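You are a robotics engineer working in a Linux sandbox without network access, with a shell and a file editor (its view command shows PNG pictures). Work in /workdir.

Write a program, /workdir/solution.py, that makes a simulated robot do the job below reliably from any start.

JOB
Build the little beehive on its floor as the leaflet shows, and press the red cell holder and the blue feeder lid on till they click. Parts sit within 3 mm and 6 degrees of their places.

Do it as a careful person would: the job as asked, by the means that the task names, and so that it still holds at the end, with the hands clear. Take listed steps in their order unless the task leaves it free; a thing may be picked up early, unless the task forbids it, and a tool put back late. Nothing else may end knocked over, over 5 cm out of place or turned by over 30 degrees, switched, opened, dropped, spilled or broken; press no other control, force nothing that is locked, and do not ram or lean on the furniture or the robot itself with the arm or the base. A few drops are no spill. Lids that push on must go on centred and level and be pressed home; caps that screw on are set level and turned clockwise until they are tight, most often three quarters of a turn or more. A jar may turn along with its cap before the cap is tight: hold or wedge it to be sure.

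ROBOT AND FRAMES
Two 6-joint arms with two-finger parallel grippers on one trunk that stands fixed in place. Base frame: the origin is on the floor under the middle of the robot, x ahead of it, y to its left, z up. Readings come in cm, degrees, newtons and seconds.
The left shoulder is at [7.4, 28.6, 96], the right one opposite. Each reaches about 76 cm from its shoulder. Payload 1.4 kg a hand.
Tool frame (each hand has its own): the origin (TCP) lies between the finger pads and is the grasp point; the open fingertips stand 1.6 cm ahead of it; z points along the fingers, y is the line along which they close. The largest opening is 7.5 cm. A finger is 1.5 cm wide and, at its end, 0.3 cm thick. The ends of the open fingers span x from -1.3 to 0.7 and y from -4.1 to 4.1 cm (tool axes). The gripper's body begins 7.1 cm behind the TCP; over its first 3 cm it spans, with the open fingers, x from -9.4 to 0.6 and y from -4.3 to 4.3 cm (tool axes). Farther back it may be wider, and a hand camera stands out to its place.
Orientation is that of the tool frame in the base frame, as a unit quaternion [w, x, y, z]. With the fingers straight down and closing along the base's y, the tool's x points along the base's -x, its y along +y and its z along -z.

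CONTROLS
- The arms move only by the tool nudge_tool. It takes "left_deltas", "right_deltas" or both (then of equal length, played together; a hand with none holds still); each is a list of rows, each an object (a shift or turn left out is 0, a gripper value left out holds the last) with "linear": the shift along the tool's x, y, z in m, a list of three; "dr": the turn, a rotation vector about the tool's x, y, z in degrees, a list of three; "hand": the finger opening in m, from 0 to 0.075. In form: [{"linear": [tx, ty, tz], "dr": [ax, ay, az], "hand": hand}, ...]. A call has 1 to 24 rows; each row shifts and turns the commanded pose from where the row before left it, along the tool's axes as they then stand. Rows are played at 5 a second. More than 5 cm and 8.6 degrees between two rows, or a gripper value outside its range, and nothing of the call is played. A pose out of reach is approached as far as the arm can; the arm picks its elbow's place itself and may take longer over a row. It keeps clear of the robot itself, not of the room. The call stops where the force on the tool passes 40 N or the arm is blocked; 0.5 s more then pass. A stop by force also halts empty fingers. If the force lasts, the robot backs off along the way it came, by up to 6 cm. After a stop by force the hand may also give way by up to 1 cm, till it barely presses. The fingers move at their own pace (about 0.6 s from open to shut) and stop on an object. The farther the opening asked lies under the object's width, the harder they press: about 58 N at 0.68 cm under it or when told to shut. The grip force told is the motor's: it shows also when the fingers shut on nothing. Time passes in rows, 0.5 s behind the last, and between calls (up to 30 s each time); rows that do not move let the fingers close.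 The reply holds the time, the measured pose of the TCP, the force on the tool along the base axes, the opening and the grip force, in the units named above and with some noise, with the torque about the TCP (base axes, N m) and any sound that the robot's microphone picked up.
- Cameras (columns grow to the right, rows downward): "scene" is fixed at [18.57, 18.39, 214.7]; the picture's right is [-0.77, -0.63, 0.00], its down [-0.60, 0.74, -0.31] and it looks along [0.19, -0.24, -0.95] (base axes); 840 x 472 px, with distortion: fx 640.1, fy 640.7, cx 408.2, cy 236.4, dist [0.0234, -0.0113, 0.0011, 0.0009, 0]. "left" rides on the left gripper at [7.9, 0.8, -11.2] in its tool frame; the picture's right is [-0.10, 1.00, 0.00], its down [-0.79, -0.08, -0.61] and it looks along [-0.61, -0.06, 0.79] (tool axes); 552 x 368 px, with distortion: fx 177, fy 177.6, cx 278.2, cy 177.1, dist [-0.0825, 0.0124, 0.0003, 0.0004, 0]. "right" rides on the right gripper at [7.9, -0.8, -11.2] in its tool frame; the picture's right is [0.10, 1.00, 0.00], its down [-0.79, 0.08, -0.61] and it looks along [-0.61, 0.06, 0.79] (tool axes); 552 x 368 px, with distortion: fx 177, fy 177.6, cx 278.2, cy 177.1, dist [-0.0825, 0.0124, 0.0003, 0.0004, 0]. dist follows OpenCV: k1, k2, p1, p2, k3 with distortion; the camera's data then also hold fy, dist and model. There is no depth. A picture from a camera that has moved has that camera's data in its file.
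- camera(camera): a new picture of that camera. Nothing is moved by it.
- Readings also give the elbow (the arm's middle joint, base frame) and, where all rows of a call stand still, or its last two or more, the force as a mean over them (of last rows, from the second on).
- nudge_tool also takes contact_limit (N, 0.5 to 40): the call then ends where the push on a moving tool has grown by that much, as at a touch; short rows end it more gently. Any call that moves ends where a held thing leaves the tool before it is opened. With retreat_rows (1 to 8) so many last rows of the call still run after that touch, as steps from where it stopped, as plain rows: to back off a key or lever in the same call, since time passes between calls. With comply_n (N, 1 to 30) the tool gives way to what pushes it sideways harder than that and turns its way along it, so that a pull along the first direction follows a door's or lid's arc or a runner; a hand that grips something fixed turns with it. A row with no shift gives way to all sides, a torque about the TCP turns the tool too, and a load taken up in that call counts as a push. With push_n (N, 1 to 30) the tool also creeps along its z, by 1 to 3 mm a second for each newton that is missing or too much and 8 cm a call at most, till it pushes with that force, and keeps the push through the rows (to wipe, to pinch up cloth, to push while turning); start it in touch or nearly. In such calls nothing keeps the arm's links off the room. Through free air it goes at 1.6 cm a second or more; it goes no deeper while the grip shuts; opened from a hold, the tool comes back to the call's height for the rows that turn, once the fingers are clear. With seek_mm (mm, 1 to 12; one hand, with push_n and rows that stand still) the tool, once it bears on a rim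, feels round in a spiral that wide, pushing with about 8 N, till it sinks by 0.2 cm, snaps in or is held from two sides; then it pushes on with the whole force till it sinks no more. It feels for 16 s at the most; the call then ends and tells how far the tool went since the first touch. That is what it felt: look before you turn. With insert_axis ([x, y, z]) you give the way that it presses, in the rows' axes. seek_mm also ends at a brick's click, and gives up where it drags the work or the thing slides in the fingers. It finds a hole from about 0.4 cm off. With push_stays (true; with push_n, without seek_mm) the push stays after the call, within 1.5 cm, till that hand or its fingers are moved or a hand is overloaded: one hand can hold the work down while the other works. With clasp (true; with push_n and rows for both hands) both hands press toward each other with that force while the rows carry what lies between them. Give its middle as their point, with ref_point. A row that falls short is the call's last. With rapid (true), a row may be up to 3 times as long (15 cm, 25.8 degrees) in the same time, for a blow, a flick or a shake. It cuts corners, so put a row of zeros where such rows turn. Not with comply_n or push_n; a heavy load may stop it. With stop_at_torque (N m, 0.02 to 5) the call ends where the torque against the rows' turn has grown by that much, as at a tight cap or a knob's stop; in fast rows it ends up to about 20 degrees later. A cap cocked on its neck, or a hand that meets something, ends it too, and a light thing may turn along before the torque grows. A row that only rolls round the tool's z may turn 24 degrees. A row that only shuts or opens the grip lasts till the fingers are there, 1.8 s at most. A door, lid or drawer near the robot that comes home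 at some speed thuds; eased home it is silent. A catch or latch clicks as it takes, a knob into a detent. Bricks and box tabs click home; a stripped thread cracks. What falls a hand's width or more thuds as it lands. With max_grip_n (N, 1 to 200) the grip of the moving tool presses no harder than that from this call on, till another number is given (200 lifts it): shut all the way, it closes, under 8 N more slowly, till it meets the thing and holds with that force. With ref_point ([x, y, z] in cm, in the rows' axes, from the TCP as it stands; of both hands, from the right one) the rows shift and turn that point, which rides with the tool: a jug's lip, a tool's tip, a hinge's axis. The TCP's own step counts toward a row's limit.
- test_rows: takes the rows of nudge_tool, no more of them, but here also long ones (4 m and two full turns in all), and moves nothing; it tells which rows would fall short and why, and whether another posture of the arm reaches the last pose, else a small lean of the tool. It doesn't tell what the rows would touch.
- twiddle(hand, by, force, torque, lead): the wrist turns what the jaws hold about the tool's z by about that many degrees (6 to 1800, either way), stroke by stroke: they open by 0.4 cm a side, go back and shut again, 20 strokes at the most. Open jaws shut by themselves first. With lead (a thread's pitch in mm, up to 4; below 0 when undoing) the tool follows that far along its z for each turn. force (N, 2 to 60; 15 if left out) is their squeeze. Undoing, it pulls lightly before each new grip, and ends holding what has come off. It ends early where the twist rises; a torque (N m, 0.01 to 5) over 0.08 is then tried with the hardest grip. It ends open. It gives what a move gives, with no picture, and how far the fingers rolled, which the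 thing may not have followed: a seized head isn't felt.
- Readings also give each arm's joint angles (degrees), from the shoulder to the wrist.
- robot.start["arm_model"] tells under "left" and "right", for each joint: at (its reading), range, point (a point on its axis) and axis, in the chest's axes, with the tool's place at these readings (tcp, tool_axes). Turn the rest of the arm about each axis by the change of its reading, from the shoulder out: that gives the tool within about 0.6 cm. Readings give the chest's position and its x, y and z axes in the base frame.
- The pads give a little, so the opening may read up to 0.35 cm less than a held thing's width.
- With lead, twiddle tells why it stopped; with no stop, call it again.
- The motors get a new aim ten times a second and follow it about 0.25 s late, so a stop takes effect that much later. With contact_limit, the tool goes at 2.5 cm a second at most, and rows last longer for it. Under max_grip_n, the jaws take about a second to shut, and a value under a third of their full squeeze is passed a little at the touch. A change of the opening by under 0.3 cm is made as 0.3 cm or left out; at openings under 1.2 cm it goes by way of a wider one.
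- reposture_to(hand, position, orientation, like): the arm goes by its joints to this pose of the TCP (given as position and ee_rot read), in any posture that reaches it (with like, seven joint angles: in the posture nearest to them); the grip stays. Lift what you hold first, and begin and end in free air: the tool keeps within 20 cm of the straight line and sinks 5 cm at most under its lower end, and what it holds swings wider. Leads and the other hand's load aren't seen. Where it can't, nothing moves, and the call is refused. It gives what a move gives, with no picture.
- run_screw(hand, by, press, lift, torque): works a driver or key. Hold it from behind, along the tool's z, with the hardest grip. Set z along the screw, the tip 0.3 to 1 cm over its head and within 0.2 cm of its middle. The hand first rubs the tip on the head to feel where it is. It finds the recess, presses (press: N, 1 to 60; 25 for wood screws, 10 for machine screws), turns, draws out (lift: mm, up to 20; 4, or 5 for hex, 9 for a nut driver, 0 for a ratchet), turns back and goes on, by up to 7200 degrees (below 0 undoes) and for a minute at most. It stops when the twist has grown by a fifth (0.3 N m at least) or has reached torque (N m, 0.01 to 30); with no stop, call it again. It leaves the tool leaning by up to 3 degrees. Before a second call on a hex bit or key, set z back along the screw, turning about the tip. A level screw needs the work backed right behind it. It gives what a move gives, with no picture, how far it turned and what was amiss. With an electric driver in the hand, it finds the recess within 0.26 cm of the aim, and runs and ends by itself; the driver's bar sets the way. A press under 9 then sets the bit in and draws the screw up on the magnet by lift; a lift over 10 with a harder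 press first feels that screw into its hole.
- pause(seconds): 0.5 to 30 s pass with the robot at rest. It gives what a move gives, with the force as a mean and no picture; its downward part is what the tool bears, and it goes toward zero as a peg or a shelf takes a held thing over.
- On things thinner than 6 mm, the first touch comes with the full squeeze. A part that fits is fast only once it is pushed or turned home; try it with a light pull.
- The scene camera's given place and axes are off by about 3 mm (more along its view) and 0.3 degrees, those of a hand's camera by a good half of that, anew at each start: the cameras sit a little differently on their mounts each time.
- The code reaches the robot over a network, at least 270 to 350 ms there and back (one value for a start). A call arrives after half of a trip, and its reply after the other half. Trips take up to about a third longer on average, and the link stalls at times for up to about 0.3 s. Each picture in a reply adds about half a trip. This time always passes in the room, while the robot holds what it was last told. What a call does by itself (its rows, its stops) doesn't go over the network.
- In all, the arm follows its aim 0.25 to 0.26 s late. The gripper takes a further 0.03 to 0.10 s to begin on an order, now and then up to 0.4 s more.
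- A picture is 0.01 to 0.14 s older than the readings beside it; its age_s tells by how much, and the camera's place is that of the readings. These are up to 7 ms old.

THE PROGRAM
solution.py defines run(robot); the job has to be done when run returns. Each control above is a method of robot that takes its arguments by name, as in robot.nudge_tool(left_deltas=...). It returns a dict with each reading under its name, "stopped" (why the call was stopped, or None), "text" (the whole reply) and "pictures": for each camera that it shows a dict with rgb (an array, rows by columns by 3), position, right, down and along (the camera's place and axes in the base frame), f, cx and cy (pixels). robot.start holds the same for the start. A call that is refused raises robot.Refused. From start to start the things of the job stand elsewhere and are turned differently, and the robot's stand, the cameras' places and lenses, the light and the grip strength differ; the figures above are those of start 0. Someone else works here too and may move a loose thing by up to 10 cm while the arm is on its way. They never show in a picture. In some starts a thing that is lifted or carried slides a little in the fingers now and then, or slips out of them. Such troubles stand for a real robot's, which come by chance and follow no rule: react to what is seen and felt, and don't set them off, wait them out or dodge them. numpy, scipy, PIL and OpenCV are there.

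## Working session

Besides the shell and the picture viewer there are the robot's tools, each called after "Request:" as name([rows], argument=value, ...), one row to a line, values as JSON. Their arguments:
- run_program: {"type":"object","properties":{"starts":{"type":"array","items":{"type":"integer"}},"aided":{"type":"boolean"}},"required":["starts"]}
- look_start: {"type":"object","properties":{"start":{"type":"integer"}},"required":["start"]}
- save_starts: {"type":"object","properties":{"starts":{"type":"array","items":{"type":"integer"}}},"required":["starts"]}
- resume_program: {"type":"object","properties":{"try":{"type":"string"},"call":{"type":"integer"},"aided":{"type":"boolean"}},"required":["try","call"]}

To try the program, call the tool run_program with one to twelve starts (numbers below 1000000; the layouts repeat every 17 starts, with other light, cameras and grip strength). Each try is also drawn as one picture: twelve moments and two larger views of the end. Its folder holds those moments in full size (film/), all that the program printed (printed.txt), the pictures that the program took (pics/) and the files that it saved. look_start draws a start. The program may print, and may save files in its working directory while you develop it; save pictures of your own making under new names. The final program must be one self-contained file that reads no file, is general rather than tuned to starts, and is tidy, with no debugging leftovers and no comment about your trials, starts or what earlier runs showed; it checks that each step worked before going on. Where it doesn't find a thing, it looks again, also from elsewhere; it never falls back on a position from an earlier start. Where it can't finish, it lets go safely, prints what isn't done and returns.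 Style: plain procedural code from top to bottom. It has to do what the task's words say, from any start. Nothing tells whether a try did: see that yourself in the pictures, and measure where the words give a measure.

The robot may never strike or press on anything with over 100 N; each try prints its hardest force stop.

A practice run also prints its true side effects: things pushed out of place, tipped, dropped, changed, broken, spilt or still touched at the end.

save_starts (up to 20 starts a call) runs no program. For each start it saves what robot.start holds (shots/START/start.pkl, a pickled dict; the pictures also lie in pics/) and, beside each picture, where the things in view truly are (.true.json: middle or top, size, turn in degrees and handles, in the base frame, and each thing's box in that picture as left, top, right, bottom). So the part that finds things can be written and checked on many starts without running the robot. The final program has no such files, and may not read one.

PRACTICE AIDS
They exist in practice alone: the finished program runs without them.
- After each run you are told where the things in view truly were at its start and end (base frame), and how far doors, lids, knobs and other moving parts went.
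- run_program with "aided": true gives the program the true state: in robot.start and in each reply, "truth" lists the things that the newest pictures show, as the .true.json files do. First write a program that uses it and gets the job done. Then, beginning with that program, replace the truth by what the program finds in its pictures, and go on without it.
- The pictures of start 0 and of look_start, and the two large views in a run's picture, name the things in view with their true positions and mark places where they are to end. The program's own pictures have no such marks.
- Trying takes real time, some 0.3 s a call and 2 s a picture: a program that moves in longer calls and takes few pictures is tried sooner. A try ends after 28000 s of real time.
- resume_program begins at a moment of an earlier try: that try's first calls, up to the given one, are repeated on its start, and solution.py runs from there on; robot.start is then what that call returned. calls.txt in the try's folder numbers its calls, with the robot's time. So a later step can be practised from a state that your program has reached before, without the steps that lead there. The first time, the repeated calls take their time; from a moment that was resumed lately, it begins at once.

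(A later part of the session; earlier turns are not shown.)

```bash
cd /workdir && cat src/i_move.py src/j_look.py
```

```text
# ------------------------------------------------------------------------------------------------------------- moving
# A joint's command has to lead its reading by a steady sag and, while it turns, by the slack of its friction. Both are
# learnt on the way. A joint that breaks loose goes some least way, so a smaller change needs a run-up.

SAG = np.array([0.0, -0.27, 0.0, -0.2, 0.0, 0.05])
SLACK = np.array([0.4, 1.35, 0.82, 0.64, 0.72, 0.6])
LEAST_CHANGE = np.array([0.25, 0.5, 0.45, 0.35, 0.35, 0.35])
RUN_UP = np.array([0.7, 1.1, 1.1, 1.0, 1.0, 1.0])
RUN_UP_WAY = np.array([1, 1, 1, -1, 1, 1])
RUN_UP_ERROR = np.array([0.12, 0.23, 0.35, 0.22, 0.15, 0.18])
STIFFNESS = np.array([80.0, 80.0, 80.0, 10.0, 10.0, 10.0])      # N m per radian
JOINT_SETS = np.array(list(itertools.product((0, 1), repeat=6)))
SHOULDER = np.eye(6)[1]
TCP = np.zeros(3)
HEARD = []


def take_readings(reply):
    HEARD.extend(sound for sound in ("click", "snap") if sound in reply["text"])
    for hand in HANDS:
        ARMS[hand]["opening"] = reply[hand + "_opening"]
        assume(hand, read_joints(reply, hand))


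def has_clicked():
    """Whether the part that is next has been heard to click home."""
    return bool(HEARD) and any(PARTS[name]["clicks"] for name in ORDER[len(BUILT):][:1])


def wake_arms(robot):
    """Takes the first readings, and sets the cameras where they are said to be."""
    pictures = robot.start["pictures"]
    take_readings(robot.start)
    put("scene camera", camera_pose(pictures["scene"]))
    for hand in HANDS:
        ARMS[hand].update(command=ARMS[hand]["joints"], sag=SAG, slack=SLACK, seen_at=None, width=0.0,
                          doubt=np.array([np.diag([0.2, slack / 4]) ** 2 for slack in SLACK]))
        put(hand + " camera", where(hand) @ inverse(read_tool(robot.start, hand)) @ camera_pose(pictures[hand]), hand)


def doubt_sag(hand, degrees):
    ARMS[hand]["doubt"][:, 0, 0] += degrees ** 2


def point_rates(hand, point, joints=None):
    """The jacobian for a point in the tool's axes."""
    joints = ARMS[hand]["joints"] if joints is None else joints
    rates = jacobian(hand, joints)
    rates[:3] += np.cross(np.radians(rates[3:].T), true_tool(hand, joints)[:3, :3] @ point).T
    return rates


def lead_for(hand, joints, point, force):
    """How far the joints' commands have to lead for a point of the tool to bear upward with a force."""
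    return np.degrees(np.degrees(point_rates(hand, point, joints)[2]) / 100 * force / STIFFNESS)


def sag_at(hand, joints):
    """The lead that holds the arm in a posture, with what it carries."""
    return ARMS[hand]["sag"] + sum(
        lead_for(hand, joints, into(where(hand), carried(where(name), SOLIDS[name].mean(axis=0))), PARTS[name]["weight"])
        for name in held_by(hand))


def learnt_lead(hand):
    return {key: ARMS[hand][key].copy() for key in ("sag", "slack", "doubt")}


def learn_lead(hand, way, shortfall):
    """A Kalman step for each joint's sag and slack, from how far it fell short of its aim when turning that way, or
    strayed when it was to stand still."""
    arm, rates = ARMS[hand], np.c_[(way != 0) | (np.abs(shortfall) > 0.25), way]
    spread = np.einsum("jab,jb->ja", arm["doubt"], rates)
    gain = spread / (np.sum(spread * rates, axis=1) + RUN_UP_ERROR ** 2)[:, None]
    arm["sag"] = np.clip(arm["sag"] + gain[:, 0] * np.clip(shortfall, -0.8, 0.8), -3, 3)
    arm["slack"] = np.clip(arm["slack"] + gain[:, 1] * np.clip(shortfall, -0.4, 0.4), SLACK / 3, SLACK * 2.5)
    arm["doubt"] += np.diag([0.05, 0.015]) ** 2 - gain[:, :, None] * spread[:, None]


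def rows_through(hand, commands):
    tools = [tool_at(hand, joints) for joints in [ARMS[hand]["command"], *commands]]
    return [row_between(*pair) for pair in zip(tools, tools[1:])]


def stay_put(robot, hand, reply):
    """Makes the place where the arm has got to its command again."""
    command = ARMS[hand]["joints"]
    try:
        take_readings(robot.reposture_to(hand=hand, position=reply[hand + "_position"],
                                         orientation=reply[hand + "_ee_rot"], like=reply[hand + "_joint angles"]))
    except robot.Refused:
        return
    ARMS[hand].update(command=command, sag=SAG)
    doubt_sag(hand, 0.3)


def play(robot, hand, commands, opening=None):
    """Plays joint commands as rows, and makes sure that the arm got through and still has what it held."""
    arm = ARMS[hand]
    commands = np.clip(commands, JOINT_LOW + (0, 0, 6, 0, 0, 0), JOINT_HIGH)
    commands = postures_along(hand, [arm["command"], *commands], 4.6, 8.0)
    rows = rows_through(hand, commands)
    if opening is not None:
        rows[0]["hand"] = min(opening, 7.5) / 100
    for first in range(0, len(rows), 24):
        reply = robot.nudge_tool(**{hand + "_deltas": rows[first:first + 24]})
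        take_readings(reply)
        arm["command"] = arm["joints"] if reply["stopped"] else commands[first:first + 24][-1]
        hindered = reply["stopped"] or "out of reach" in reply["text"]
        if "out of reach" in reply["text"] and "other arm" not in reply["text"]:
            SHUNNED[hand].append((arm["command"], 20))
        if hindered:
            stay_put(robot, hand, reply)
        if held_by(hand) and arm["opening"] < arm["width"] / 3:
            name = held_by(hand)[0]
            forget(name)
            raise Trouble(f"the {name} slipped out of the fingers")
        if hindered:
            raise Trouble(f"the {hand} arm was hindered")
    return reply


def set_grip(robot, hand, opening):
    play(robot, hand, [ARMS[hand]["command"]] * 3, opening)
    doubt_sag(hand, 0.3)


def travel(robot, hand, goal, opening=None):
    """Takes the arm briskly to a posture, clear of everything."""
    arm, goal = ARMS[hand], np.clip(goal, JOINT_LOW + (2, 2, 10, 2, 2, 2), JOINT_HIGH - 2)
    if np.abs(goal - arm["joints"]).max() < 3 and (opening is None or abs(opening - arm["opening"]) < 0.3):
        return
    way = plan_way(hand, goal)[1]
    last = next((corner for corner in way[::-1] if np.abs(goal - corner).max() > 1), way[0])
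    rest = goal + sag_at(hand, goal)
    end = rest + arm["slack"] * np.clip((goal - last) / 3, -0.6, 0.6)
    fine = postures_along(hand, [arm["command"], *way[1:-1], end], 0.75, 1.45)
    steps = {0, 2, *range(5, len(fine), 3 if held_by(hand) else 5), *(len(fine) - back for back in (1, 2, 4))}
    commands = [posture for step, posture in enumerate(fine) if step in steps] + [end, rest]
    trial = robot.test_rows(**{hand + "_deltas": rows_through(hand, commands[::-1 - len(commands) // 24][::-1])})
    if "would meet" in trial["text"]:
        SHUNNED[hand].append((goal, 20))
        raise Trouble(f"the {hand} arm can't get there")
    reply = play(robot, hand, commands, opening)
    doubt_sag(hand, 0.2)
    if np.abs(goal - arm["joints"]).max() > 3.5:
        stay_put(robot, hand, reply)


def park(robot, hand):
    travel(robot, hand, REST[hand])


def go_to(robot, hand, tool, opening=None):
    """Takes the tool briskly to a pose; the other arm makes way first where it has to."""
    goal = joints_to_read(hand, tool)
    if is_in_way(other_hand(hand), goal):
        park(robot, other_hand(hand))
    travel(robot, hand, goal, opening)


def creep(robot, hand, change, free=True, run_up=False):
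    """Turns the joints slowly by change and leaves them slack. In free air it learns their sag and slack."""
    arm, way = ARMS[hand], np.sign(change)
    if run_up:
        way = np.where(np.abs(change) < RUN_UP, np.abs(way) * RUN_UP_WAY, way)
    aim = arm["joints"] + change
    rest = aim + sag_at(hand, aim)
    end = rest + way * arm["slack"]
    if run_up:
        ramp = [end - share * way * (RUN_UP + 2 * arm["slack"]) for share in (1, 1, 0.75, 0.5, 0.25, 0)]
    else:
        count = max(2, len(postures_along(hand, [arm["joints"], aim], 0.6, 1.8)))
        ramp = list(np.linspace(end - change - 0.1 * way * arm["slack"], end, count + 1))
    play(robot, hand, ramp + [end, end, rest])
    if free:
        learn_lead(hand, way, aim - arm["joints"])


def best_change(hand, rates, wanted, run_up=False):
    """The change that does most of what the wanted one does, by these weighed rates. Each joint that turns adds its
    own error, and one that would turn by under its least change without a run-up is unsure."""
    joints, miss, used = ARMS[hand]["joints"], rates @ wanted, rates.T * JOINT_SETS[:, :, None]
    changes = np.linalg.solve(used @ used.transpose(0, 2, 1) + 0.01 * np.eye(6), (used @ miss)[..., None])[..., 0]
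    changes = (np.clip(joints + changes, JOINT_LOW + SLACK + 0.5, JOINT_HIGH - SLACK - 0.5) - joints) * JOINT_SETS
    errors = np.where(run_up | (np.abs(changes) > LEAST_CHANGE), RUN_UP_ERROR * 0.5, LEAST_CHANGE)
    costs = length(np.hstack([changes @ rates.T - miss, errors * JOINT_SETS * length(rates.T)]))
    return changes[run_up + np.argmin(costs[int(run_up):])]


def steer(robot, hand, goal, point=TCP, twist=0.4, free=True):
    """One slow step toward a tool pose, judged at a point in the tool's axes. twist: the turn that hardly matters."""
    rates = point_rates(hand, point) / np.array([0.06, 0.06, 0.1, 0.7, 0.7, twist])[:, None]
    change = best_change(hand, rates, joints_to_read(hand, goal) - ARMS[hand]["joints"])
    if change.any():
        creep(robot, hand, change, free)


def glide(robot, hand, goal, point=TCP, twist=0.4, within=0.25):
    """Moves the hand slowly, and straight up or down, to a tool pose."""
    def miss():
        return carried(goal, point) - carried(where(hand), point)

    lead = learnt_lead(hand)
    for _ in range(int(abs(miss()[2]) / 3.2) + 4):
        rise = miss()[2]
        steer(robot, hand, shifted(z=rise / np.ceil(abs(rise) / 3.5 + 1e-6) - rise) @ goal, point, twist)
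        if length(miss()) < within:
            return
    ARMS[hand].update(lead)
    if length(miss()) > within + 0.4:
        raise Trouble(f"the {hand} hand is blocked")


def is_in_reach(hand, tool):
    joints = joints_to_read(hand, tool)
    return np.all((joints > JOINT_LOW + (0, 0, 14, 0, 0, 0)) & (joints < JOINT_HIGH))


def lift(robot, hand, height, gently=True):
    """Raises the hand straight up, as far as the arm reaches."""
    start = where(hand)
    rises = [1.0] * gently + list(np.linspace(gently, height, int(np.ceil((height - gently) / 3.5)) + 1)[1:])
    for rise in rises:
        if rise <= 1 or is_in_reach(hand, shifted(z=rise) @ start):
            steer(robot, hand, shifted(z=rise) @ start, free=rise > 1)


def sink(robot, hand, goal, point=TCP, twist=0.4):
    """Lowers the hand along the upright line through the goal till it bears on something or is well under the goal."""
    step = 0.7
    while step < 1.5 and where(hand)[2, 3] > goal[2, 3] - 0.4 and not has_clicked():
        height = where(hand)[2, 3]
        steer(robot, hand, shifted(z=height - step - goal[2, 3]) @ goal, point, twist, free=False)
        if height - where(hand)[2, 3] < 0.35:
            step += 0.5 if where(hand)[2, 3] > goal[2, 3] + 0.2 else 1


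def bear_down(robot, hand, force):
    """Sets the arm to press straight down with about this force, in newtons, from where it stands."""
    arm = ARMS[hand]
    end = arm["joints"] + sag_at(hand, arm["joints"]) + lead_for(hand, arm["joints"], TCP, -force)
    return play(robot, hand, postures_along(hand, [arm["command"], end], 0.8, 2) + [end])


# ------------------------------------------------------------------------------------------------------------ looking

ERROR_SPREAD = np.array([0.5, 0.7, 0.7, 1.5, 1.5, 1.5, 0.3, 0.3, 0.3])
HAND_SPREAD = np.array([0.5, 0.5, 0.5, 1.2, 1.2, 1.2])
SURVEY = [(15, -32, 110, 78, 0, 0), (-22, -10, 92, 80, 0, 0), (-25, 22, 55, 84, 0, 0), (10, 10, 70, 82, 0, 0)]
SURE = {"leaflet": 0.2, "roof": 0.42, "crown": 0.3, "floor": 0.22, "stand": 0.3, "box": 0.35,
        "grille": 0.45, "dish": 0.42, "lid": 0.45, "block": 0.4, "holder": 0.45, "cup": 0.45,
        **dict.fromkeys(IN_STAND, 0.4)}
PLAIN, DOUBTFUL = 0.62, 0.42        # of the evidence that a thing is where it is believed to be


def take_views(robot, cameras):
    return [make_view(camera, robot.camera(camera=camera)["pictures"][camera]) for camera in cameras]


def learn_error(hand):
    """Makes the arm's error explain where the hand has been seen to be."""
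    arm, seen = ARMS[hand], where(hand)
    for _ in range(2):
        tool = true_tool(hand, arm["joints"])
        miss = (step_between(tool, seen).reshape(2, 3) @ tool[:3, :3].T).ravel()
        rates = np.c_[jacobian(hand, arm["joints"] + arm["error"][:6]), np.eye(6)[:, :3]] * ERROR_SPREAD
        arm["error"] = arm["error"] + ERROR_SPREAD * np.linalg.lstsq(rates, miss, rcond=None)[0]
    arm["seen_at"] = arm["joints"]


def fit_views(views, spreads, boldness=1):
    """Fits the hands, the things on the table and, within these spreads, the things that are in doubt."""
    hands = sorted((hand for hand in HANDS if any(hand in view["camera"] for view in views)), key=held_by)
    names, doubts = others_than("leaflet"), {}
    spreads = {name: spread * boldness for name, spread in spreads.items()}
    for hand in hands:
        arm = ARMS[hand]
        moved = 99 if arm["seen_at"] is None else np.abs(arm["joints"] - arm["seen_at"]).max()
        doubts[hand] = HAND_SPREAD * min((0.2 + moved / 30) * boldness, 1)
        for name in set(spreads) & set(held_by(hand)):
            lock_on([view for view in views if hand in view["camera"]], family(name), name, spreads[name])
        for share in (1, 0.3) if moved > 15 else (1,):
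            lock_on(views, names, hand, doubts[hand] * share)
    for name in spreads:
        lock_on(views, family(name), name, spreads[name])
    free = {name: table_spread(name, 0.15, 0.7) for name in names if WORLD[name]["parent"] is None}
    free.update({view["camera"]: np.full(6, 0.2) for view in views if "scene" in view["camera"]}, **doubts)
    free.update(spreads)
    fit = refine(views, names, free, {name: WORLD[name]["pose"] for name in free})
    for hand in hands:
        learn_error(hand)
    return fit


def colour_seen(views, name):
    """How many of the points inside a thing the views should show, and in what share of them its colour shows."""
    points, matches = carried(where(name), SOLIDS[name]), []
    for view in views:
        pixels, inside = project(view, points)
        hiding = [other for other in things() if other != name]
        inside &= ~robot_hides(view["camera"], points) & ~things_hide(view["camera"], points, hiding)
        matches += list(shares_of(view, values_at(view["soft"], pixels[inside])) @ paint_of(name))
    return len(matches), np.sum(matches) / max(1, len(matches))


def evidence(views, fit, name):
    """How well edges and colours bear out a thing's pose, from 0 to 1. What hardly shows isn't doubted."""
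    counts, shares = np.transpose([fit[member] for member in family(name)])
    count, colour = colour_seen(views, name)
    by_colour = max(0.25, counts.sum() / 400 - 0.1) + (1.5 * count * colour + 6) / (count + 12)
    return min((counts @ shares + 10) / (counts.sum() + 14), by_colour)


def look(robot, cameras, spreads):
    """Takes pictures and fits them, with wider spreads where needed. Makes sure that the things in doubt are there."""
    views, before, fits = take_views(robot, cameras), (dict(WORLD), dict(ARMS)), []
    for boldness in (1, 2.5, 5):
        for state, start in zip((WORLD, ARMS), before):
            state.update({name: dict(entry) for name, entry in start.items()})
        fit = fit_views(views, spreads, boldness)
        scores = {name: evidence(views, fit, name) for name in spreads}
        fits.append((sum(scores.values()) - 0.02 * boldness, scores, dict(WORLD), dict(ARMS)))
        if min(scores.values()) > PLAIN:
            break
    _, scores, world, arms = max(fits, key=lambda entry: entry[0])
    WORLD.update(world)
    for hand in HANDS:
        ARMS[hand] = before[1][hand]
        ARMS[hand].update(arms[hand])
    if min(scores.values()) < DOUBTFUL:
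        raise Trouble(f"the {min(scores, key=scores.get)} isn't where it was expected")


def find_in_place(views, name):
    """Looks whether a part that has been lost is in a slot of the stand or on its seat. Returns whether it is."""
    places = [("stand", slot) for slot in IN_STAND.values()] * (name in IN_STAND)
    places += [(PARTS[name]["carrier"], PARTS[name]["seat"])] * (name == ORDER[len(BUILT)])
    last = where(name)
    for carrier, place in [(carrier, where(carrier) @ place) for carrier, place in places if carrier in things()]:
        taken = any(length(where(other)[:3, 3] - place[:3, 3]) < 1 for other in things() if other in IN_STAND)
        if length((place - last)[:2, 3]) < 8 and not taken:
            put(name, place, carrier)
            lock_on(views, [name], name, seat_spread(name, 1))
            fit = refine(views, [name], {name: seat_spread(name, 1)}, {name: WORLD[name]["pose"]})
            if fit[name][0] > 30 and evidence(views, fit, name) > 0.72:
                return True
            put(name, last, "nowhere")
    return False


def find(views, name):
    """Searches the views for a thing on the table, and keeps it where it fits best if that is well enough."""
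    if name in PARTS and find_in_place(views, name):
        return 1.0
    score, frame = search(views, name, shifted(z=TABLE))
    put(name, frame, None if score > SURE[name] else "nowhere")
    return score


def settle_turn(views, name):
    """Turns a thing round that looks nearly the same after half a turn, if it fits clearly better that way."""
    now = where(name)
    kept, other = (search(views, name, shifted(z=TABLE), [(*now[:2, 3], yaw_of(now) + turn)]) for turn in (0, 180))
    put(name, other[1] if other[0] > 1.05 * kept[0] + 0.01 else now)


def find_bearings(views):
    """From the first views: the table, the large things, and how the cameras sit on the hands and the hands point."""
    for view in views:
        learn_table_tint(view)
    map_ground(views[0])
    for name in SURE:
        put(name, np.eye(4), "nowhere")
    for name, members in COMES_WITH.items():
        for member, place in members.items():
            put(member, place, name)
    for name in missing_things():
        if name not in SMALL:
            find(views[:1], name)
    for hand, view in zip(HANDS, views[1:]):
        camera = view["camera"]
        refine([view], [hand], {camera: np.array([0.15, 0.15, 0.2, 0.17, 0.17, 0.17])}, {camera: WORLD[camera]["pose"]})
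        aim_by_colour(view, hand)


def missing_things():
    return [name for name in SURE if WORLD[name]["parent"] == "nowhere"]


def survey(robot, wanted, least=1):
    """Checks what is on the table and searches for what is missing, from at least so many postures and till the
    wanted things are found."""
    for count, posture in enumerate(SURVEY, 1):
        for hand in HANDS:
            mirror = [1 if hand == "left" else -1, 1, 1, 1, 1, 1]
            travel(robot, hand, np.array(posture, float) * mirror, None if held_by(hand) else 7.5)
        views = take_views(robot, ["scene", *HANDS])
        if not TABLE_TINT:
            find_bearings(views)
        fit = fit_views(views, {name: slip_spread(name, 2) for hand in HANDS for name in held_by(hand)})
        for name in [name for name in fit if WORLD[name]["parent"] is None and evidence(views, fit, name) < DOUBTFUL]:
            forget(name)
        for view in views:
            map_ground(view)
        for name in missing_things():
            find(views, name)
        for name in ("floor", "crown"):
            if family(name) == [name] and WORLD[name]["parent"] is None:
                settle_turn(views, name)
        if count >= least and set(wanted) <= set(things()):
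            return


def slip_spread(name, scale):
    """The spread of a held part, in its own axes: it can shift and turn between the pads, and little across them."""
    across = np.abs(WORLD[name]["pose"][1, :3])
    spread = np.r_[0.25 - 0.19 * across, 0.8 + 1.7 * across] * scale
    spread[5] *= 1e-3 if PARTS[name]["round"] else 1
    return spread


def seat_spread(name, scale):
    return np.array([0.15, 0.15, 0.15, 1.5, 1.5, 1e-3 if PARTS[name]["round"] else 1.5]) * scale


def carrier_spreads(name, scale):
    """The spreads of a thing that carries another, and of what it stands on the table with."""
    base = lineage(name)[-1]
    spreads = {base: table_spread(base, 0.3 * scale, 2 * scale)}
    if name != base:
        spreads[name] = seat_spread(name, 0.5) * (1, 1, 0.1, 0.1, 0.1, 0.3)
    return spreads


def rest_spreads(name, scale):
    """The spreads of a thing at rest, and of what carries it."""
    if WORLD[name]["parent"] is None:
        return {name: table_spread(name, 0.5 * scale, 4 * scale)}
    return {**carrier_spreads(WORLD[name]["parent"], scale), name: seat_spread(name, scale)}
```

```bash
cd /workdir && cat src/k_job.py
```

```text
# ---------------------------------------------------------------------------------------------------- picking, placing

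HOVER = 4.5         # above a grasp
POISE = 0.45        # above a rim
MOST_SETBACKS = 8   # with one part


def reach_for(robot, name, goal):
    """Brings a hand to above a part, for a grasp that also suits the goal. Returns the plan."""
    for _ in range(3):
        plan = plan_grasp(name, goal)
        if not plan:
            break
        go_to(robot, plan["hand"], shifted(z=HOVER) @ where(name) @ plan["grasp"], plan["opening"])
        look(robot, [plan["hand"]], rest_spreads(name, 1))
        if lifting_strain(plan["hand"], name, where(name) @ plan["grasp"]) < BARRED:
            return plan
        lift(robot, plan["hand"], 3.5, gently=False)
    raise Trouble(f"no hand can take the {name}")


def pick(robot, name, goal):
    """Takes a part up."""
    plan = reach_for(robot, name, goal)
    hand, grasp, sunk = plan["hand"], plan["grasp"], WORLD[name]["parent"] is not None
    glide(robot, hand, shifted(z=2.2) @ where(name) @ grasp, twist=0.7)
    look(robot, [hand], rest_spreads(name, 0.3))
    glide(robot, hand, where(name) @ grasp, twist=0.7)
    off = step_between(where(name) @ grasp, where(hand)) * (1, 0, 1, 0, 1, 0)
    set_grip(robot, hand, 0)
    if not -0.6 < ARMS[hand]["opening"] - plan["width"] < 0.4 + plan["slant"] / 25:
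        set_grip(robot, hand, plan["opening"])
        raise Trouble(f"the fingers missed the {name}")
    put(name, where(hand) @ inverse(grasp @ stepped(off)), hand)
    ARMS[hand]["width"] = ARMS[hand]["opening"]
    lift(robot, hand, max(3.5, sunk * (PARTS[name]["lift"] + 1.5)), gently=sunk)
    look(robot, [hand], {name: slip_spread(name, 1) + plan["slant"] / 4 * np.repeat((0.02, 1), 3)})


def nearest_turn(name, goal):
    """The goal, turned so that the part, which looks the same then, has the least turning left to do."""
    turn = yaw_of(inverse(goal) @ where(name))
    return goal @ turned(z=turn - wrapped(turn, 1e-3 if PARTS[name]["round"] else 360 / len(PARTS[name]["turns"])))


def miss_of(name, frame, goal, key=TCP):
    """How far a part at this pose is off the goal, in the seat's axes, at each of its ends at the key's height."""
    reach = SHAPES[name]["high"] * (1, 1, 0) * (0.7 if PARTS[name]["round"] else 1)
    ends, goal = key + corners((-1, 1), (-1, 1), (0,)) * reach, nearest_turn(name, goal)
    off = (carried(frame, ends) - carried(goal, ends)) @ goal[:3, :3]
    return np.c_[np.tile(off.mean(axis=0)[:2], (4, 1)), off[:, 2]] if PARTS[name]["round"] else off


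def carry_over(robot, name, goal):
    """Carries a held part to above the goal. Returns how far above."""
    height = max(PARTS[name]["lift"], 1.5) + 2
    go_to(robot, holder_of(name), shifted(z=height) @ best_placing(name, goal)[1])
    return height


def let_go(robot, name, carrier):
    """Opens the hand as far as there is room, and lifts it off the part."""
    hand = holder_of(name)
    put(name, where(name), carrier)
    width, others = ARMS[hand]["width"], others_than(name)
    gap = max((2.2, 1.4, 1.0, 0.6), key=lambda gap: min(hand_room(where(hand), width + gap, others), 0.35) + gap / 50)
    set_grip(robot, hand, width + gap)
    lift(robot, hand, HOVER)


def set_down(robot, name, spot):
    """Takes a part to a pose on the table."""
    if spot is None:
        raise Trouble(f"there is no room for the {name}")
    if not holder_of(name):
        pick(robot, name, spot)
    hand = holder_of(name)
    carry_over(robot, name, spot)
    look(robot, [hand], {name: slip_spread(name, 1)})
    goal = tool_for(name, nearest_turn(name, spot))
    glide(robot, hand, shifted(z=0.5) @ goal, twist=1.0, within=0.5)
    sink(robot, hand, shifted(z=-0.3) @ goal, twist=1.0)
    let_go(robot, name, None)
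    put(name, shifted(*where(name)[:2, 3], TABLE) @ turned(z=yaw_of(where(name))))
    look(robot, [hand], rest_spreads(name, 0.6))


# ----------------------------------------------------------------------------------------------------------- building

def watch(robot, name, scale=0.4):
    """Looks with both hands' cameras at a held part and at what it is to go on."""
    look(robot, HANDS, {name: slip_spread(name, scale), **carrier_spreads(PARTS[name]["carrier"], scale)})


def key_point(name, rim):
    return carried(WORLD[name]["pose"], rim["key"])


def twist_of(name, rim):
    return 3.0 if PARTS[name]["round"] else 28 * rim["play"].min() / SHAPES[name]["high"][:2].max()


def over_seat(name, height, offset=(0, 0)):
    """The tool's pose with the held part so far off its seat."""
    return tool_for(name, shifted(*offset, height) @ nearest_turn(name, seat_of(name)))


def shoulder_turn(name, rim, drop):
    """The change of the shoulder alone that lowers a held part by drop. No other move is as steady."""
    return -drop / point_rates(holder_of(name), key_point(name, rim))[2, 1] * SHOULDER


def height_over(name, rim):
    return where(name)[2, 3] - seat_of(name)[2, 3] - rim["height"]


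def miss_at_rim(name, rim, offset):
    """How far aside a held part would pass the rim if the shoulder lowered it, as a share of its play."""
    hand = holder_of(name)
    tool = true_tool(hand, ARMS[hand]["joints"] + shoulder_turn(name, rim, height_over(name, rim)))
    off = miss_of(name, tool @ WORLD[name]["pose"], shifted(*offset) @ seat_of(name), rim["key"])
    return length(off[:, :2] / rim["play"]).max()


def is_poised(name, rim, offset, share):
    return miss_at_rim(name, rim, offset) < share and 0 < height_over(name, rim) < POISE + 0.45


def poise(robot, name, rim, offset):
    """Brings a held part to just above a rim, where the shoulder alone will take it in."""
    hand, lead = holder_of(name), learnt_lead(holder_of(name))
    for _ in range(4):
        rates = point_rates(hand, key_point(name, rim))
        rates[:2] = seat_of(name)[:2, :2].T @ (rates[:2] - np.outer(rates[:2, 1] / rates[2, 1], rates[2]))
        rates /= np.array([*rim["play"] / 3, 0.16, 1.0, 1.0, twist_of(name, rim)])[:, None]
        wanted = joints_to_read(hand, over_seat(name, rim["height"], offset)) + shoulder_turn(name, rim, -POISE)
        change = best_change(hand, rates, wanted - ARMS[hand]["joints"], rim["roomy"])
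        if change.any():
            creep(robot, hand, change, rim["roomy"], rim["roomy"])
        if has_clicked() or is_poised(name, rim, offset, 0.75):
            return
    ARMS[hand].update(lead)


def is_past(name, rim):
    """Whether a part has gone in. One that has to be pressed in need only be centred."""
    off = miss_of(name, where(name), seat_of(name), rim["key"])
    return off[:, 2].max() < rim["height"] - 0.12 or PARTS[name]["clicks"] and length(off[:, :2]).max() < 0.15


def pass_rim(robot, name, rim):
    """Lines a held part up over a rim and lowers it past; where it catches, it tries again a little aside."""
    hand = holder_of(name)
    for attempt in range(5):
        offset = 0.06 * max(attempt - 1, 0) ** 0.7 * np.array([np.cos(2.4 * attempt), np.sin(2.4 * attempt)])
        if attempt or height_over(name, rim) > POISE + 0.6:
            above = over_seat(name, rim["height"] + POISE + 0.25)
            glide(robot, hand, above, key_point(name, rim), twist_of(name, rim), 0.35)
            watch(robot, name)
        for _ in range(3):
            if not (has_clicked() or is_poised(name, rim, offset, 0.9)):
                poise(robot, name, rim, offset)
                watch(robot, name)
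        for _ in range(2):
            if not has_clicked():
                creep(robot, hand, shoulder_turn(name, rim, max(height_over(name, rim), 0) + 0.5), free=False)
                watch(robot, name)
            if has_clicked() or is_past(name, rim):
                return
    raise Trouble(f"the {name} won't go in")


def press_home(robot, hand):
    """Presses down, harder and harder, till something clicks. The jolt of that may stop the arm."""
    load, lowest = held_by(hand), where(hand)[2, 3] - 1.8
    try:
        for force in (9, 15, 20, 25, 29, 32, 35):
            if not HEARD and where(hand)[2, 3] > lowest:
                bear_down(robot, hand, force)
    except Trouble:
        if held_by(hand) != load:
            raise


def take_for_seat(robot, name):
    """Takes a part up for its seat. Where no grasp suits both places well, it is first set down elsewhere."""
    for _ in range(3):
        cost = seating_cost(name)
        spot = None if cost < REGRASP else choose_spot(name, where("floor"))
        if spot is None or cost < min(fetching_cost(name, spot, where("floor")) + 6, BARRED / 2):
            break
        set_down(robot, name, spot)
    if not holder_of(name):
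        pick(robot, name, seat_of(name))


def put_in(robot, name):
    """Takes a part to its seat in the hive, lowers it in, presses it if it is to click, and lets go."""
    part, last_rim = PARTS[name], PARTS[name]["rims"][-1]
    take_for_seat(robot, name)
    hand = holder_of(name)
    height = carry_over(robot, name, seat_of(name))
    travel(robot, other_hand(hand), plan_watch(hand, name, height), 7.5)
    watch(robot, name, 1)
    if part["lift"] > part["rims"][0]["height"] + 3:
        glide(robot, hand, over_seat(name, part["lift"] - 0.5), key_point(name, last_rim), twist_of(name, last_rim))
        watch(robot, name)
    HEARD.clear()
    try:
        for rim in part["rims"]:
            pass_rim(robot, name, rim)
        sink(robot, hand, over_seat(name, 0), key_point(name, last_rim), twist_of(name, last_rim))
        if part["clicks"]:
            press_home(robot, hand)
    except Trouble:
        if not (has_clicked() and holder_of(name)):
            raise
    if part["clicks"]:
        bear_down(robot, hand, 0)
    let_go(robot, name, part["carrier"])


def sits_right(name):
    off = miss_of(name, where(name), seat_of(name), PARTS[name]["rims"][-1]["key"])
    return length(off[:, :2]).max() < 0.35 and off[:, 2].max() < 0.3


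def build_in(robot, name):
    """Brings a part to its seat and makes sure that it sits there. It is then reckoned in the hive's own turn."""
    clicks = PARTS[name]["clicks"]
    if not has_clicked():
        put_in(robot, name)
        look(robot, HANDS, rest_spreads(name, 1))
    if not (has_clicked() if clicks else sits_right(name)):
        raise Trouble(f"the {name} doesn't sit right")
    seat = seat_of(name)
    off = where(name) @ inverse(nearest_turn(name, seat)) @ seat
    put(name, seat @ stepped(step_between(seat, off) * (not clicks) * (1, 1, 0, 0, 0, 1)), PARTS[name]["carrier"])
    BUILT.append(name)
    HEARD.clear()


def prepare_site(robot):
    """Puts the floor where both arms can work on it, after setting aside the small parts that lie there."""
    site, in_way = choose_site()
    for name in in_way:
        set_down(robot, name, choose_spot(name, site))
    if not np.allclose(site, where("floor"), atol=0.3):
        set_down(robot, "floor", site)


def back_off(robot):
    """Raises the hands clear of everything, with what they hold."""
    for hand in HANDS:
        bear_down(robot, hand, 0)
        for step in range(4):
            if not is_clear(hand):
                lift(robot, hand, 3.5, gently=step == 0)


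def free_hands(robot, but=None):
    """Sets down on the table what the hands hold, but for one part."""
    for name in set(held_by("left") + held_by("right")) - {but}:
        set_down(robot, name, choose_spot(name, where("floor")))


def withdraw(robot):
    """Leaves the work with the hands empty and parked."""
    for attempt in range(4):
        try:
            if attempt or len(BUILT) < len(ORDER):
                back_off(robot)
            if attempt < 3:
                free_hands(robot)
            for hand in HANDS:
                park(robot, hand)
            return
        except (Trouble, robot.Refused) as trouble:
            print("Setback:", trouble)


def run(robot):
    wake_arms(robot)
    prepared, troubled, setbacks = False, False, 0
    while len(BUILT) < len(ORDER) and setbacks < MOST_SETBACKS:
        name = ORDER[len(BUILT)]
        try:
            if not TABLE_TINT:
                survey(robot, list(SURE), 2)
            elif troubled or not {"floor", name} <= set(things()):
                back_off(robot)
                survey(robot, ["floor", name])
            for lost in {"floor", name} - set(things()):
                raise Trouble(f"the {lost} can't be found")
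            free_hands(robot, but=name)
            if not prepared:
                prepare_site(robot)
            prepared, troubled = True, False
            build_in(robot, name)
            setbacks = 0
            for hand in HANDS:
                SHUNNED[hand].clear()
        except Exception as trouble:
            print("Setback:", trouble)
            troubled, setbacks = True, setbacks + 1
            for hand in HANDS:
                SHUNNED[hand].append((ARMS[hand]["joints"], 4))
    withdraw(robot)
    if len(BUILT) < len(ORDER):
        print("Not done:", ", ".join(ORDER[len(BUILT):]))
```

```bash
cd /workdir && sed -n 38,150p src/h_plan.py
```

```text
def outside_bounds(shape, points):
    return length(np.maximum(np.maximum(shape["low"] - points, points - shape["high"]), 0))


def hand_room(tool, opening, names):
    """The least room, up to 1 cm, that the hand has beyond its margins."""
    points = carried(tool, hand_points(opening))
    room = min(1.0, np.min(points[:, 2] - HAND_MARGINS) - TABLE + 0.1)
    for name in names:
        local = into(where(name), points)
        near = outside_bounds(SHAPES[name], local) < HAND_MARGINS + room
        if near.any():
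            room = min(room, np.min(depth_outside(SHAPES[name], local[near]) - HAND_MARGINS[near]))
    return room


def crowding(hand, tool, opening, names):
    """The cost of the nearness of a hand and its forearm to these things."""
    room = hand_room(tool, opening, names)
    if room < -0.15:
        return BARRED
    frames = joint_frames(hand, joints_to_read(hand, tool))
    forearm = np.vstack([carried(frames[index], points) for index, points in LINK_SKINS.items()])
    gap = min(gaps_to(name, where(name), forearm) for name in names)
    return BARRED if gap < 1.5 else 8 * max(0.3 - room, 0) + 1 - room + max(4 - gap, 0)


def strain(hand, tools, placing=False):
    """The cost of tool poses for the arm's joints and for coming near to the trunk. A stretched arm is unsteady, which
    matters most in placing."""
    joints = joints_to_read(hand, tools)
    room = np.minimum(joints - JOINT_LOW, JOINT_HIGH - joints)
    room[..., 0] = np.minimum(room[..., 0], MOST_INWARD + joints[..., 0] * np.sign(ARM_FOOT[hand][1]))
    ahead = np.min(tools[..., 0, :3] @ HAND_CORNERS.T, axis=-1) + tools[..., 0, 3] - TRUNK["high"][0]
    room = np.concatenate([room, ahead[..., None]], axis=-1)
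    tight = np.maximum(1 - room / (40, 40, 60, 18, 70, 35, 10), 0)
    stretched = (60 if placing else 8) * np.maximum(1 - room[..., 2] / 40, 0) ** 2
    shunned = sum(cost * np.maximum(1 - length(joints - posture) / 30, 0) for posture, cost in SHUNNED[hand])
    barred = BARRED * (room < (5, 5, 16, 4, 8, 6, 3.5)).any(axis=-1)
    return tight ** 2 @ (3, 3, 6, 2, 3, 3, 5) + stretched + shunned + barred


def lifting_strain(hand, name, tools, placing=False):
    """The cost of holding a part with these tool poses and of lifting it from there."""
    lifted = strain(hand, shifted(z=max(PARTS[name]["lift"], 2.5) + 2) @ tools)
    return strain(hand, tools, placing) + np.where(lifted < BARRED, lifted / 2, lifted)


def grasp_strain(hand, name, frames, placing=False):
    """The cost of holding a part at these poses, for each of its grasps, in the turn that suits the arm best."""
    part = PARTS[name]
    tools = frames[..., None, None, :, :] @ part["turns"][:, None] @ part["grasps"]
    return lifting_strain(hand, name, tools, placing).min(axis=-2) + part["costs"]


def holder_of(name):
    return WORLD[name]["parent"] if WORLD[name]["parent"] in HANDS else None


def tool_for(name, frame):
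    """The pose of the tool that brings the part it holds to this pose."""
    return frame @ inverse(WORLD[name]["pose"])


def rough_cost(name, starts, goals):
    """The cost of taking a part from start to goal poses in one grasp, whatever stands in the way."""
    costs = [0.6 * grasp_strain(hand, name, starts) + grasp_strain(hand, name, goals, True) for hand in HANDS]
    return np.min(costs, axis=(0, -1))


def others_than(name):
    return [other for other in things() if name not in lineage(other)]


def askew(grasps, skew, lean):
    """The grasps, turned about the part's upright and leant aside, with the fingertips kept in their place."""
    out = turned(z=skew) @ grasps @ turned(x=lean)
    out[..., 3] += (grasps - out) @ (0, 0, 1.6, 1)
    return out


def best_grasp(name, goal, slants=((0, 0),)):
    """The best plan to take a part to the goal with one of these pairs of skew and lean; None if there is none."""
    part = PARTS[name]
    grasps = np.concatenate([askew(part["turns"][:, None] @ part["grasps"], *slant) for slant in slants], axis=1)
    slant_of, widths = np.repeat(np.abs(slants), len(part["widths"]), axis=0), np.tile(part["widths"], len(slants))
    own_costs = np.tile(part["costs"], len(slants)) + slant_of @ (1 / 6, 1 / 4)
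    tools = where(name) @ grasps, goal @ grasps
    costs = [np.array([lifting_strain(hand, name, tools[end], end) + own_costs for hand in HANDS]) for end in (0, 1)]
    openings = {}
    while True:
        totals = 0.6 * costs[0].min(axis=1) + costs[1].min(axis=1)
        side, index = np.unravel_index(totals.argmin(), totals.shape)
        if totals[side, index] >= BARRED / 2:
            return None
        keys = [(end, side, costs[end][side, :, index].argmin(), index) for end in (0, 1)]
        hand, width, slant = HANDS[side], widths[index], slant_of[index].sum()
        if all(key in openings for key in keys):
            return {"cost": totals[side, index], "hand": hand, "opening": openings[keys[0]], "width": width,
                    "grasp": grasps[keys[0][2], index], "slant": slant}
        end, _, way, _ = key = next(key for key in keys if key not in openings)
        tool = tools[end][way, index]
        if end == 0:
            wide = min(width + 2.4 + slant / 15, 7.5)
            cost, openings[key] = min((crowding(hand, tool, opening, things()) + wide - opening, opening)
                                      for opening in np.maximum(wide - np.array([0, 0.8, 1.4]), width + 0.7))
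        else:
            cost, openings[key] = crowding(hand, tool, width + 0.7, others_than(name)), None
        costs[end][side, way, index] += cost


def best_placing(name, goal):
    """The cost and the tool's pose to put a held part at the goal, in the turn that suits the arm best."""
```

```bash
cd /workdir && cat dev/hook.py dev/e10.py dev/core.py dev/ed.py; ls dev runs | head -150
```

```text
# ---- development hooks
import pickle, time, copy, traceback
np.set_printoptions(precision=2, suppress=True, linewidth=200)
LOG = []; DEV = {'truth': {}, 'call': 0, 'pics': [], 't': 0, 'cpu': time.process_time(), 'max': 4, 'n': 0}
_TN={'hive floor':'floor','floor grille':'grille','entrance block':'block','brood box':'box','dummy board':'dummy','crown board':'crown','feeder dish':'dish','feeder cup':'cup','hive roof':'roof','queen cell holder':'holder','feeder lid':'lid','frame stand':'stand'}
_txt = open('trace.txt', 'w')
def say(*a):
    print(f"[{DEV['call']} {DEV['t']:.0f}s]", *a, file=_txt, flush=True)
_STD = ('t:', 'left_', 'right_', 'chest ', 'left joints', 'right joints')
class Spy:
    def __init__(s, r): s.r = r; s.start = r.start; s.Refused = r.Refused
    def __getattr__(s, k):
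        def f(**kw):
            DEV['call'] += 1
            try: r = getattr(s.r, k)(**kw)
            except s.Refused as e: say('REFUSED', k, e); raise
            if r.get('truth'): DEV['truth'] = r['truth']
            if k == 'camera':
                c = kw['camera']; DEV['pics'].append((DEV['call'], c, {a: b for a, b in r['pictures'][c].items() if a != 'rgb'}))
            elif k == 'test_rows':
                if 'short' in r['text'] and any('short' in a for a in r): say('TEST', r['text'][:400])
            else:
                DEV['t'] = r.get('t', DEV['t']); DEV['reply'] = r
                LOG.append(('call', DEV['call'], k, {a: b for a, b in r.items() if a not in ('text', 'pictures', 'truth')}, {h: ARMS[h]['command'] for h in HANDS}))
                if r['stopped']: say('STOPPED', k, r['stopped'])
                for l in r['text'].split('\n'):
                    if l.strip() and not l.startswith(_STD) and 'stops so far' not in l: say('TEXT', l[:300])
            return r
        return f
def _state(): return copy.deepcopy((WORLD, ARMS, TABLE_TINT, BUILT))
def _wrap(name, after):
    f = globals()[name]
    def g(*a, **k):
        r = f(*a, **k); after(r, *a, **k); return r
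    globals()[name] = g
_fit_views = fit_views
def fit_views(views, spreads, bold=1):
    s0 = _state(); t = time.process_time(); fit = _fit_views(views, spreads, bold); t = time.process_time() - t
    LOG.append(('look', DEV['call'], DEV['pics'][-len(views):], s0, _state(), spreads, fit, DEV['truth'], bold))
    out = f'look{"" if bold == 1 else " BOLD" + str(bold)} {t:.1f}s all {overall(fit):.2f}'
    for h in HANDS:
        d = step_between(s0[0][h]['pose'], where(h))
        if np.abs(d).max() > 1e-6: out += f' {h[0]}:{length(d[:3]):.2f},{length(d[3:]):.1f}'
    for n in spreads:
        d = step_between(s0[0][n]['pose'], WORLD[n]['pose']); c = colour_seen(views, n)
        out += f' | {n} n{fit[n][0]} s{fit[n][1]:.2f} c{c[1]:.2f} e{evidence(views, fit, n):.2f} d{length(d[:3]):.2f},{length(d[3:]):.1f}'
        if n in PARTS and PARTS[n]['carrier'] in things() and n not in BUILT:
            e = step_between(nearest_turn(n, seat_of(n)) @ shifted(*PARTS[n]['rims'][-1]['key']), where(n) @ shifted(*PARTS[n]['rims'][-1]['key']))
            if length(e[:2]) < 3: out += f' MISS {e}'
    say(out); return fit
_creep = creep
def creep(robot, hand, change, free=True, run_up=False):
    b = copy.deepcopy(ARMS[hand]); r = _creep(robot, hand, change, free, run_up); c = ARMS[hand]
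    LOG.append(('creep', DEV['call'], hand, change, b, copy.deepcopy(c), free, run_up))
    J = jacobian(hand, b['joints'])[:3]
    say('   creep', hand[0], 'RU' * run_up, 'ask', J @ change, 'got', J @ (c['joints'] - b['joints']), 'dq', change, 'err', c['joints'] - b['joints'] - change); return r
_wrap('find', lambda r, v, n: say('find', n, len(v), f'{r:.2f}', where(n)[:3, 3], f'{yaw_of(where(n)):.0f}'))
_wrap('plan_grasp', lambda r, n, g, *a, **k: say('plan', n, r and (r['hand'], f"{r['cost']:.1f} pitch {180 - tilt_of(r['grasp']):.0f} open {r['opening']} {r['slant']}")))
_wrap('choose_site', lambda r: say('site', r[0][:3, 3], yaw_of(r[0]), r[1]))
_wrap('travel', lambda r, ro, h, g, *a, **k: say('travel', h, np.round(g), 'err', ARMS[h]['joints'] - g))
_wrap('set_grip', lambda r, ro, h, o, *a, **k: say('grip', h, o, ARMS[h]['opening'], DEV['reply'][h + '_grasp_force']))
_wrap('bear_down', lambda r, ro, h, f: say('bear', f, r[h + '_contact_force'], where(h)[:3, 3]))
_wrap('poise', lambda r, ro, n, rim, o: say(f'poised {n} miss {miss_at_rim(n, rim, o):.3f} h {height_over(n, rim):.2f}'))
_wrap('survey', lambda r, *a, **k: LOG.append(('ground', DEV['call'], copy.deepcopy(GROUND), _state())))
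_wrap('stay_put', lambda r, ro, h, re: say('RESYNC', h))
def _done(tag):
    def f(r, ro, n=None, *a, **k):
        say(f'=== {tag} {n} {r}')
        if tag == 'build_in': pickle.dump(LOG, open('log.pkl', 'wb'))
    return f
for _n in ('pick', 'pass_rim', 'press_home', 'set_down', 'build_in'): _wrap(_n, _done(_n))
class _Abort(BaseException): pass
_print = print
def print(*a, **k):
    if a and a[0] == 'Setback:' and not isinstance(a[1], Trouble): say('EXCEPTION', ''.join(traceback.format_exception(a[1]))); DEV['n'] += 1
    _print(*a, **k)
def _trouble(self, *a):
    Exception.__init__(self, *a); say('TROUBLE', *a); DEV['n'] += 1
Trouble.__init__ = _trouble
_back_off = back_off
def back_off(robot):
    if DEV['n'] > DEV['max']: raise _Abort()
    pickle.dump(LOG, open('log.pkl', 'wb'))
    _back_off(robot)
_run = run
def run(robot):
    try: _run(Spy(robot))
    except _Abort: print('aborted')
    except Exception: say(traceback.format_exc()); print(traceback.format_exc()[-600:])
    pickle.dump(LOG, open('log.pkl', 'wb')); print('built', len(BUILT), 'cpu', round(time.process_time() - DEV['cpu']))
DEV['max'] = 12; DEV['fails'] = []
_bi = build_in
def build_in(robot, name):
    if DEV['fails'].count(name) >= 3 and not holder_of(name):
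        say('SKIP', name); print('SKIP', name)
        if name in ('box', 'crown', 'dish'): raise _Abort()
        BUILT.append(name); return
    try: _bi(robot, name)
    except Trouble as e:
        DEV['fails'].append(name); raise
_sv10 = survey
def survey(robot, wanted, least=1):
    _sv10(robot, wanted, least)
    if BUILT or DEV['n']:
        name = ORDER[len(BUILT)]
        if name not in things():
            say('SKIP lost', name); print('SKIP lost', name)
            if name in ('box', 'crown', 'dish', 'roof'): raise _Abort()
            SURE.pop(name); ORDER.remove(name); raise Trouble('skipped')
import sys,glob,pickle,json,time
sys.path.insert(0,'/workdir/dev')
for f in sorted(glob.glob('/workdir/src/*.py')): exec(compile(open(f).read(),f,'exec'))
np.set_printoptions(precision=2,suppress=True,linewidth=170)
TN={'hive floor':'floor','floor grille':'grille','entrance block':'block','brood box':'box','dummy board':'dummy','crown board':'crown','feeder dish':'dish','feeder cup':'cup','hive roof':'roof','queen cell holder':'holder','feeder lid':'lid','frame stand':'stand'}
def truth(th):
    out={};k=0
    for t in th:
        n=TN.get(t['name'])
        if t['name']=='comb frame': k+=1;n=f'frame {k}'
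        if n is None: continue
        out[n]=shifted(*t['centre'][:2],t['foot_top_z'][0])@turned(z=t['yaw'])@shifted(y=1.5*(n=='floor'))
    return out
def draw(view,names,sc=2,flip=True):
    im=cv2.resize(view['image'].astype(np.uint8)[...,::-1],None,fx=sc,fy=sc,interpolation=cv2.INTER_CUBIC)
    for n,(p,a) in visible_edges(view,names).items():
        for u in project(view,carried(where(n),p))[0]:
            cv2.circle(im,tuple(np.rint(((u+.5)*sc-.5)*8).astype(int).tolist()),5,(255,0,255),-1,cv2.LINE_AA,3)
    return np.ascontiguousarray(im[::-1,::-1]) if flip and 'scene' not in view['camera'] else im
def save(ims,nc,name='s'):
    H=max(i.shape[0] for i in ims);W=max(i.shape[1] for i in ims)
    ims=[np.pad(i,((0,H-i.shape[0]),(0,W-i.shape[1]),(0,0))) for i in ims]
    while len(ims)%nc: ims.append(ims[0]*0)
    cv2.imwrite(f'/workdir/v/{name}.png',np.vstack([np.hstack(ims[i:i+nc]) for i in range(0,len(ims),nc)]))
def setarm(r,st):
    for h in HANDS:
        ARMS[h].update(joints=read_joints(r,h),opening=r[h+'_opening']);put(h,tool_at(h,ARMS[h]['joints']))
        WORLD[h+' camera']={'parent':h,'pose':inverse(tool_at(h,read_joints(st,h)))@camera_pose(st['pictures'][h])}
    put('scene camera',camera_pose(st['pictures']['scene']))
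def plot(series,title='',W=300,H=220):
    im=np.full((H,W,3),255,np.uint8);lo=min(np.min(s) for s in series);hi=max(np.max(s) for s in series)+1e-6;n=max(len(s) for s in series)
    for s,c in zip(series,[(0,0,0),(0,0,255),(255,0,0),(0,160,0),(200,0,200),(0,140,255)]):
        P=np.c_[10+np.arange(len(s))*(W-20)/max(1,n-1),H-10-(np.array(s)-lo)/(hi-lo)*(H-35)].astype(np.int32)
        cv2.polylines(im,[P],False,c,1,cv2.LINE_AA)
        for p in P: cv2.circle(im,tuple(p.tolist()),1,c,-1)
    cv2.putText(im,f'{title} {lo:.2f}..{hi:.2f}',(5,15),0,.45,(0,0,0),1);cv2.rectangle(im,(0,0),(W-1,H-1),(128,128,128));return im
def load(s):
    WORLD.clear();put('nowhere',np.eye(4));st=pickle.load(open(f'/workdir/shots/{s}/start.pkl','rb'));setarm(st,st)
    return st,truth(json.load(open(f'/workdir/shots/{s}/pics/000_scene.true.json'))['things'])
import copy
_LOGS={}
def getlog(run):
    if run not in _LOGS: _LOGS[run]=pickle.load(open(f'/workdir/runs/{run}/log.pkl','rb'))
    return _LOGS[run]
def looks(run): return [e for e in getlog(run) if e[0]=='look']
def restore(run,call,after=True):
    e=next(e for e in looks(run) if e[1]>=call);W,A=copy.deepcopy(e[4 if after else 3])[:2]
    WORLD.clear();WORLD.update(W)
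    if len(e[3])>2: TABLE_TINT.update(e[4][2]);BUILT[:]=e[4][3]
    for g in getlog(run):
        if g[0]=='ground' and g[1]<=e[1]+3: GROUND.update(g[2])
    for h in HANDS: ARMS[h].clear();ARMS[h].update(A[h])
    V=[]
    for c,cam,meta in e[2]:
        f=picfile(run,c);assert cam in f;V.append(make_view(cam,{**meta,'rgb':cv2.imread(f)[...,::-1]}))
    return V,e
def crop(view,point,half=60,sc=5,names=None):
    u=np.rint(project(view,np.array([point],float))[0][0]).astype(int);out=[]
    for ns in ([],) if names is None else ([],names):
        im=np.pad(draw(view,ns,sc,False),((300*sc,)*2,(300*sc,)*2,(0,0)));x,y=(np.clip(u,-150,700)+300)*sc
        im=im[y-half*sc*3//4:y+half*sc*3//4,x-half*sc:x+half*sc];out.append(np.ascontiguousarray(im[::-1,::-1]) if 'scene' not in view['camera'] else im)
    return out

_PF={}
def picfile(run,c):
    if run not in _PF:
        calls=[p[0] for e in looks(run) for p in e[2]]+[e[1] for e in getlog(run) if e[0]=='pic']
        allc=[int(l.split()[0]) for l in open(f'/workdir/runs/{run}/calls.txt') if l.split()[-1]=='camera' or 'camera' in l]
        fs=sorted((f for f in glob.glob(f'/workdir/runs/{run}/pics/*.png') if '/000_' not in f),key=lambda f:int(f.split('/')[-1].split('_')[0]))
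        _PF[run]=dict(zip(allc[::-1],fs[::-1]))
    return _PF[run][c]
def sub(f,a,b,n=1):
    f='/workdir/'+f;s=open(f).read(); assert s.count(a)>=1,(f,a); assert n==0 or s.count(a)==n,(f,a,s.count(a)); open(f,'w').write(s.replace(a,b))
def span(f,a,b,new):
    f='/workdir/'+f;s=open(f).read();i=s.index(a);j=s.index(b,i) if b else len(s);open(f,'w').write(s[:i]+new+s[j:])
dev:
al.py
ba.pkl
ba.py
ba2.pkl
bias.py
blk.py
blk2.py
blk3.py
cal.py
cal2.py
cal3.py
cg.py
col.pkl
col.py
core.py
cr.pkl
cr.py
cr2.pkl
cr2.py
cr3.py
d11.py
d12.py
d20.py
d21.py
d22.py
d23.py
df.py
dims.py
e1.py
e10.py
e11.py
e2.py
e3.py
e4.py
e5.py
e6.py
e7.py
e8.py
e9.py
ed.py
explib.py
fing.py
flip0.py
flip1.py
fr.py
hook.py
kin.py
kin0.py
leaf.py
lean.py
lk.py
matches.pkl
mock.py
p4.pkl
p6.pkl
rect.py
rp.py
rv.py
sheet.py
show.py
t.py
tf.py
tp.py
tru.py
w1.pkl
w10.pkl
w11.pkl
w12.pkl
w13.pkl
w14.pkl
w15.pkl
w2.pkl
w4.pkl
w5.pkl
w8.pkl
w9.pkl
wt.pkl
wt.py
zoom.py

runs:
002_start0
003_start3
004_start3
005_start8
006_start3
007_start20
007_start3
008_start1
008_start10
008_start11
008_start12
008_start13
008_start14
008_start15
008_start2
008_start4
008_start5
008_start8
008_start9
009_start0
009_start13
009_start3
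009_start5
010_start0
010_start13
010_start3
010_start5
011_start0
011_start3
011_start5
012_start0
012_start13
012_start14
012_start6
013_start9
014_start1
014_start11
014_start15
014_start16
014_start2
014_start3
014_start8
014_start9
015_start1
015_start12
015_start15
015_start16
015_start2
015_start3
015_start4
015_start7
016_start1
016_start10
016_start11
016_start16
016_start2
016_start4
016_start7
016_start9
017_start34
017_start35
017_start39
017_start41
017_start45
```

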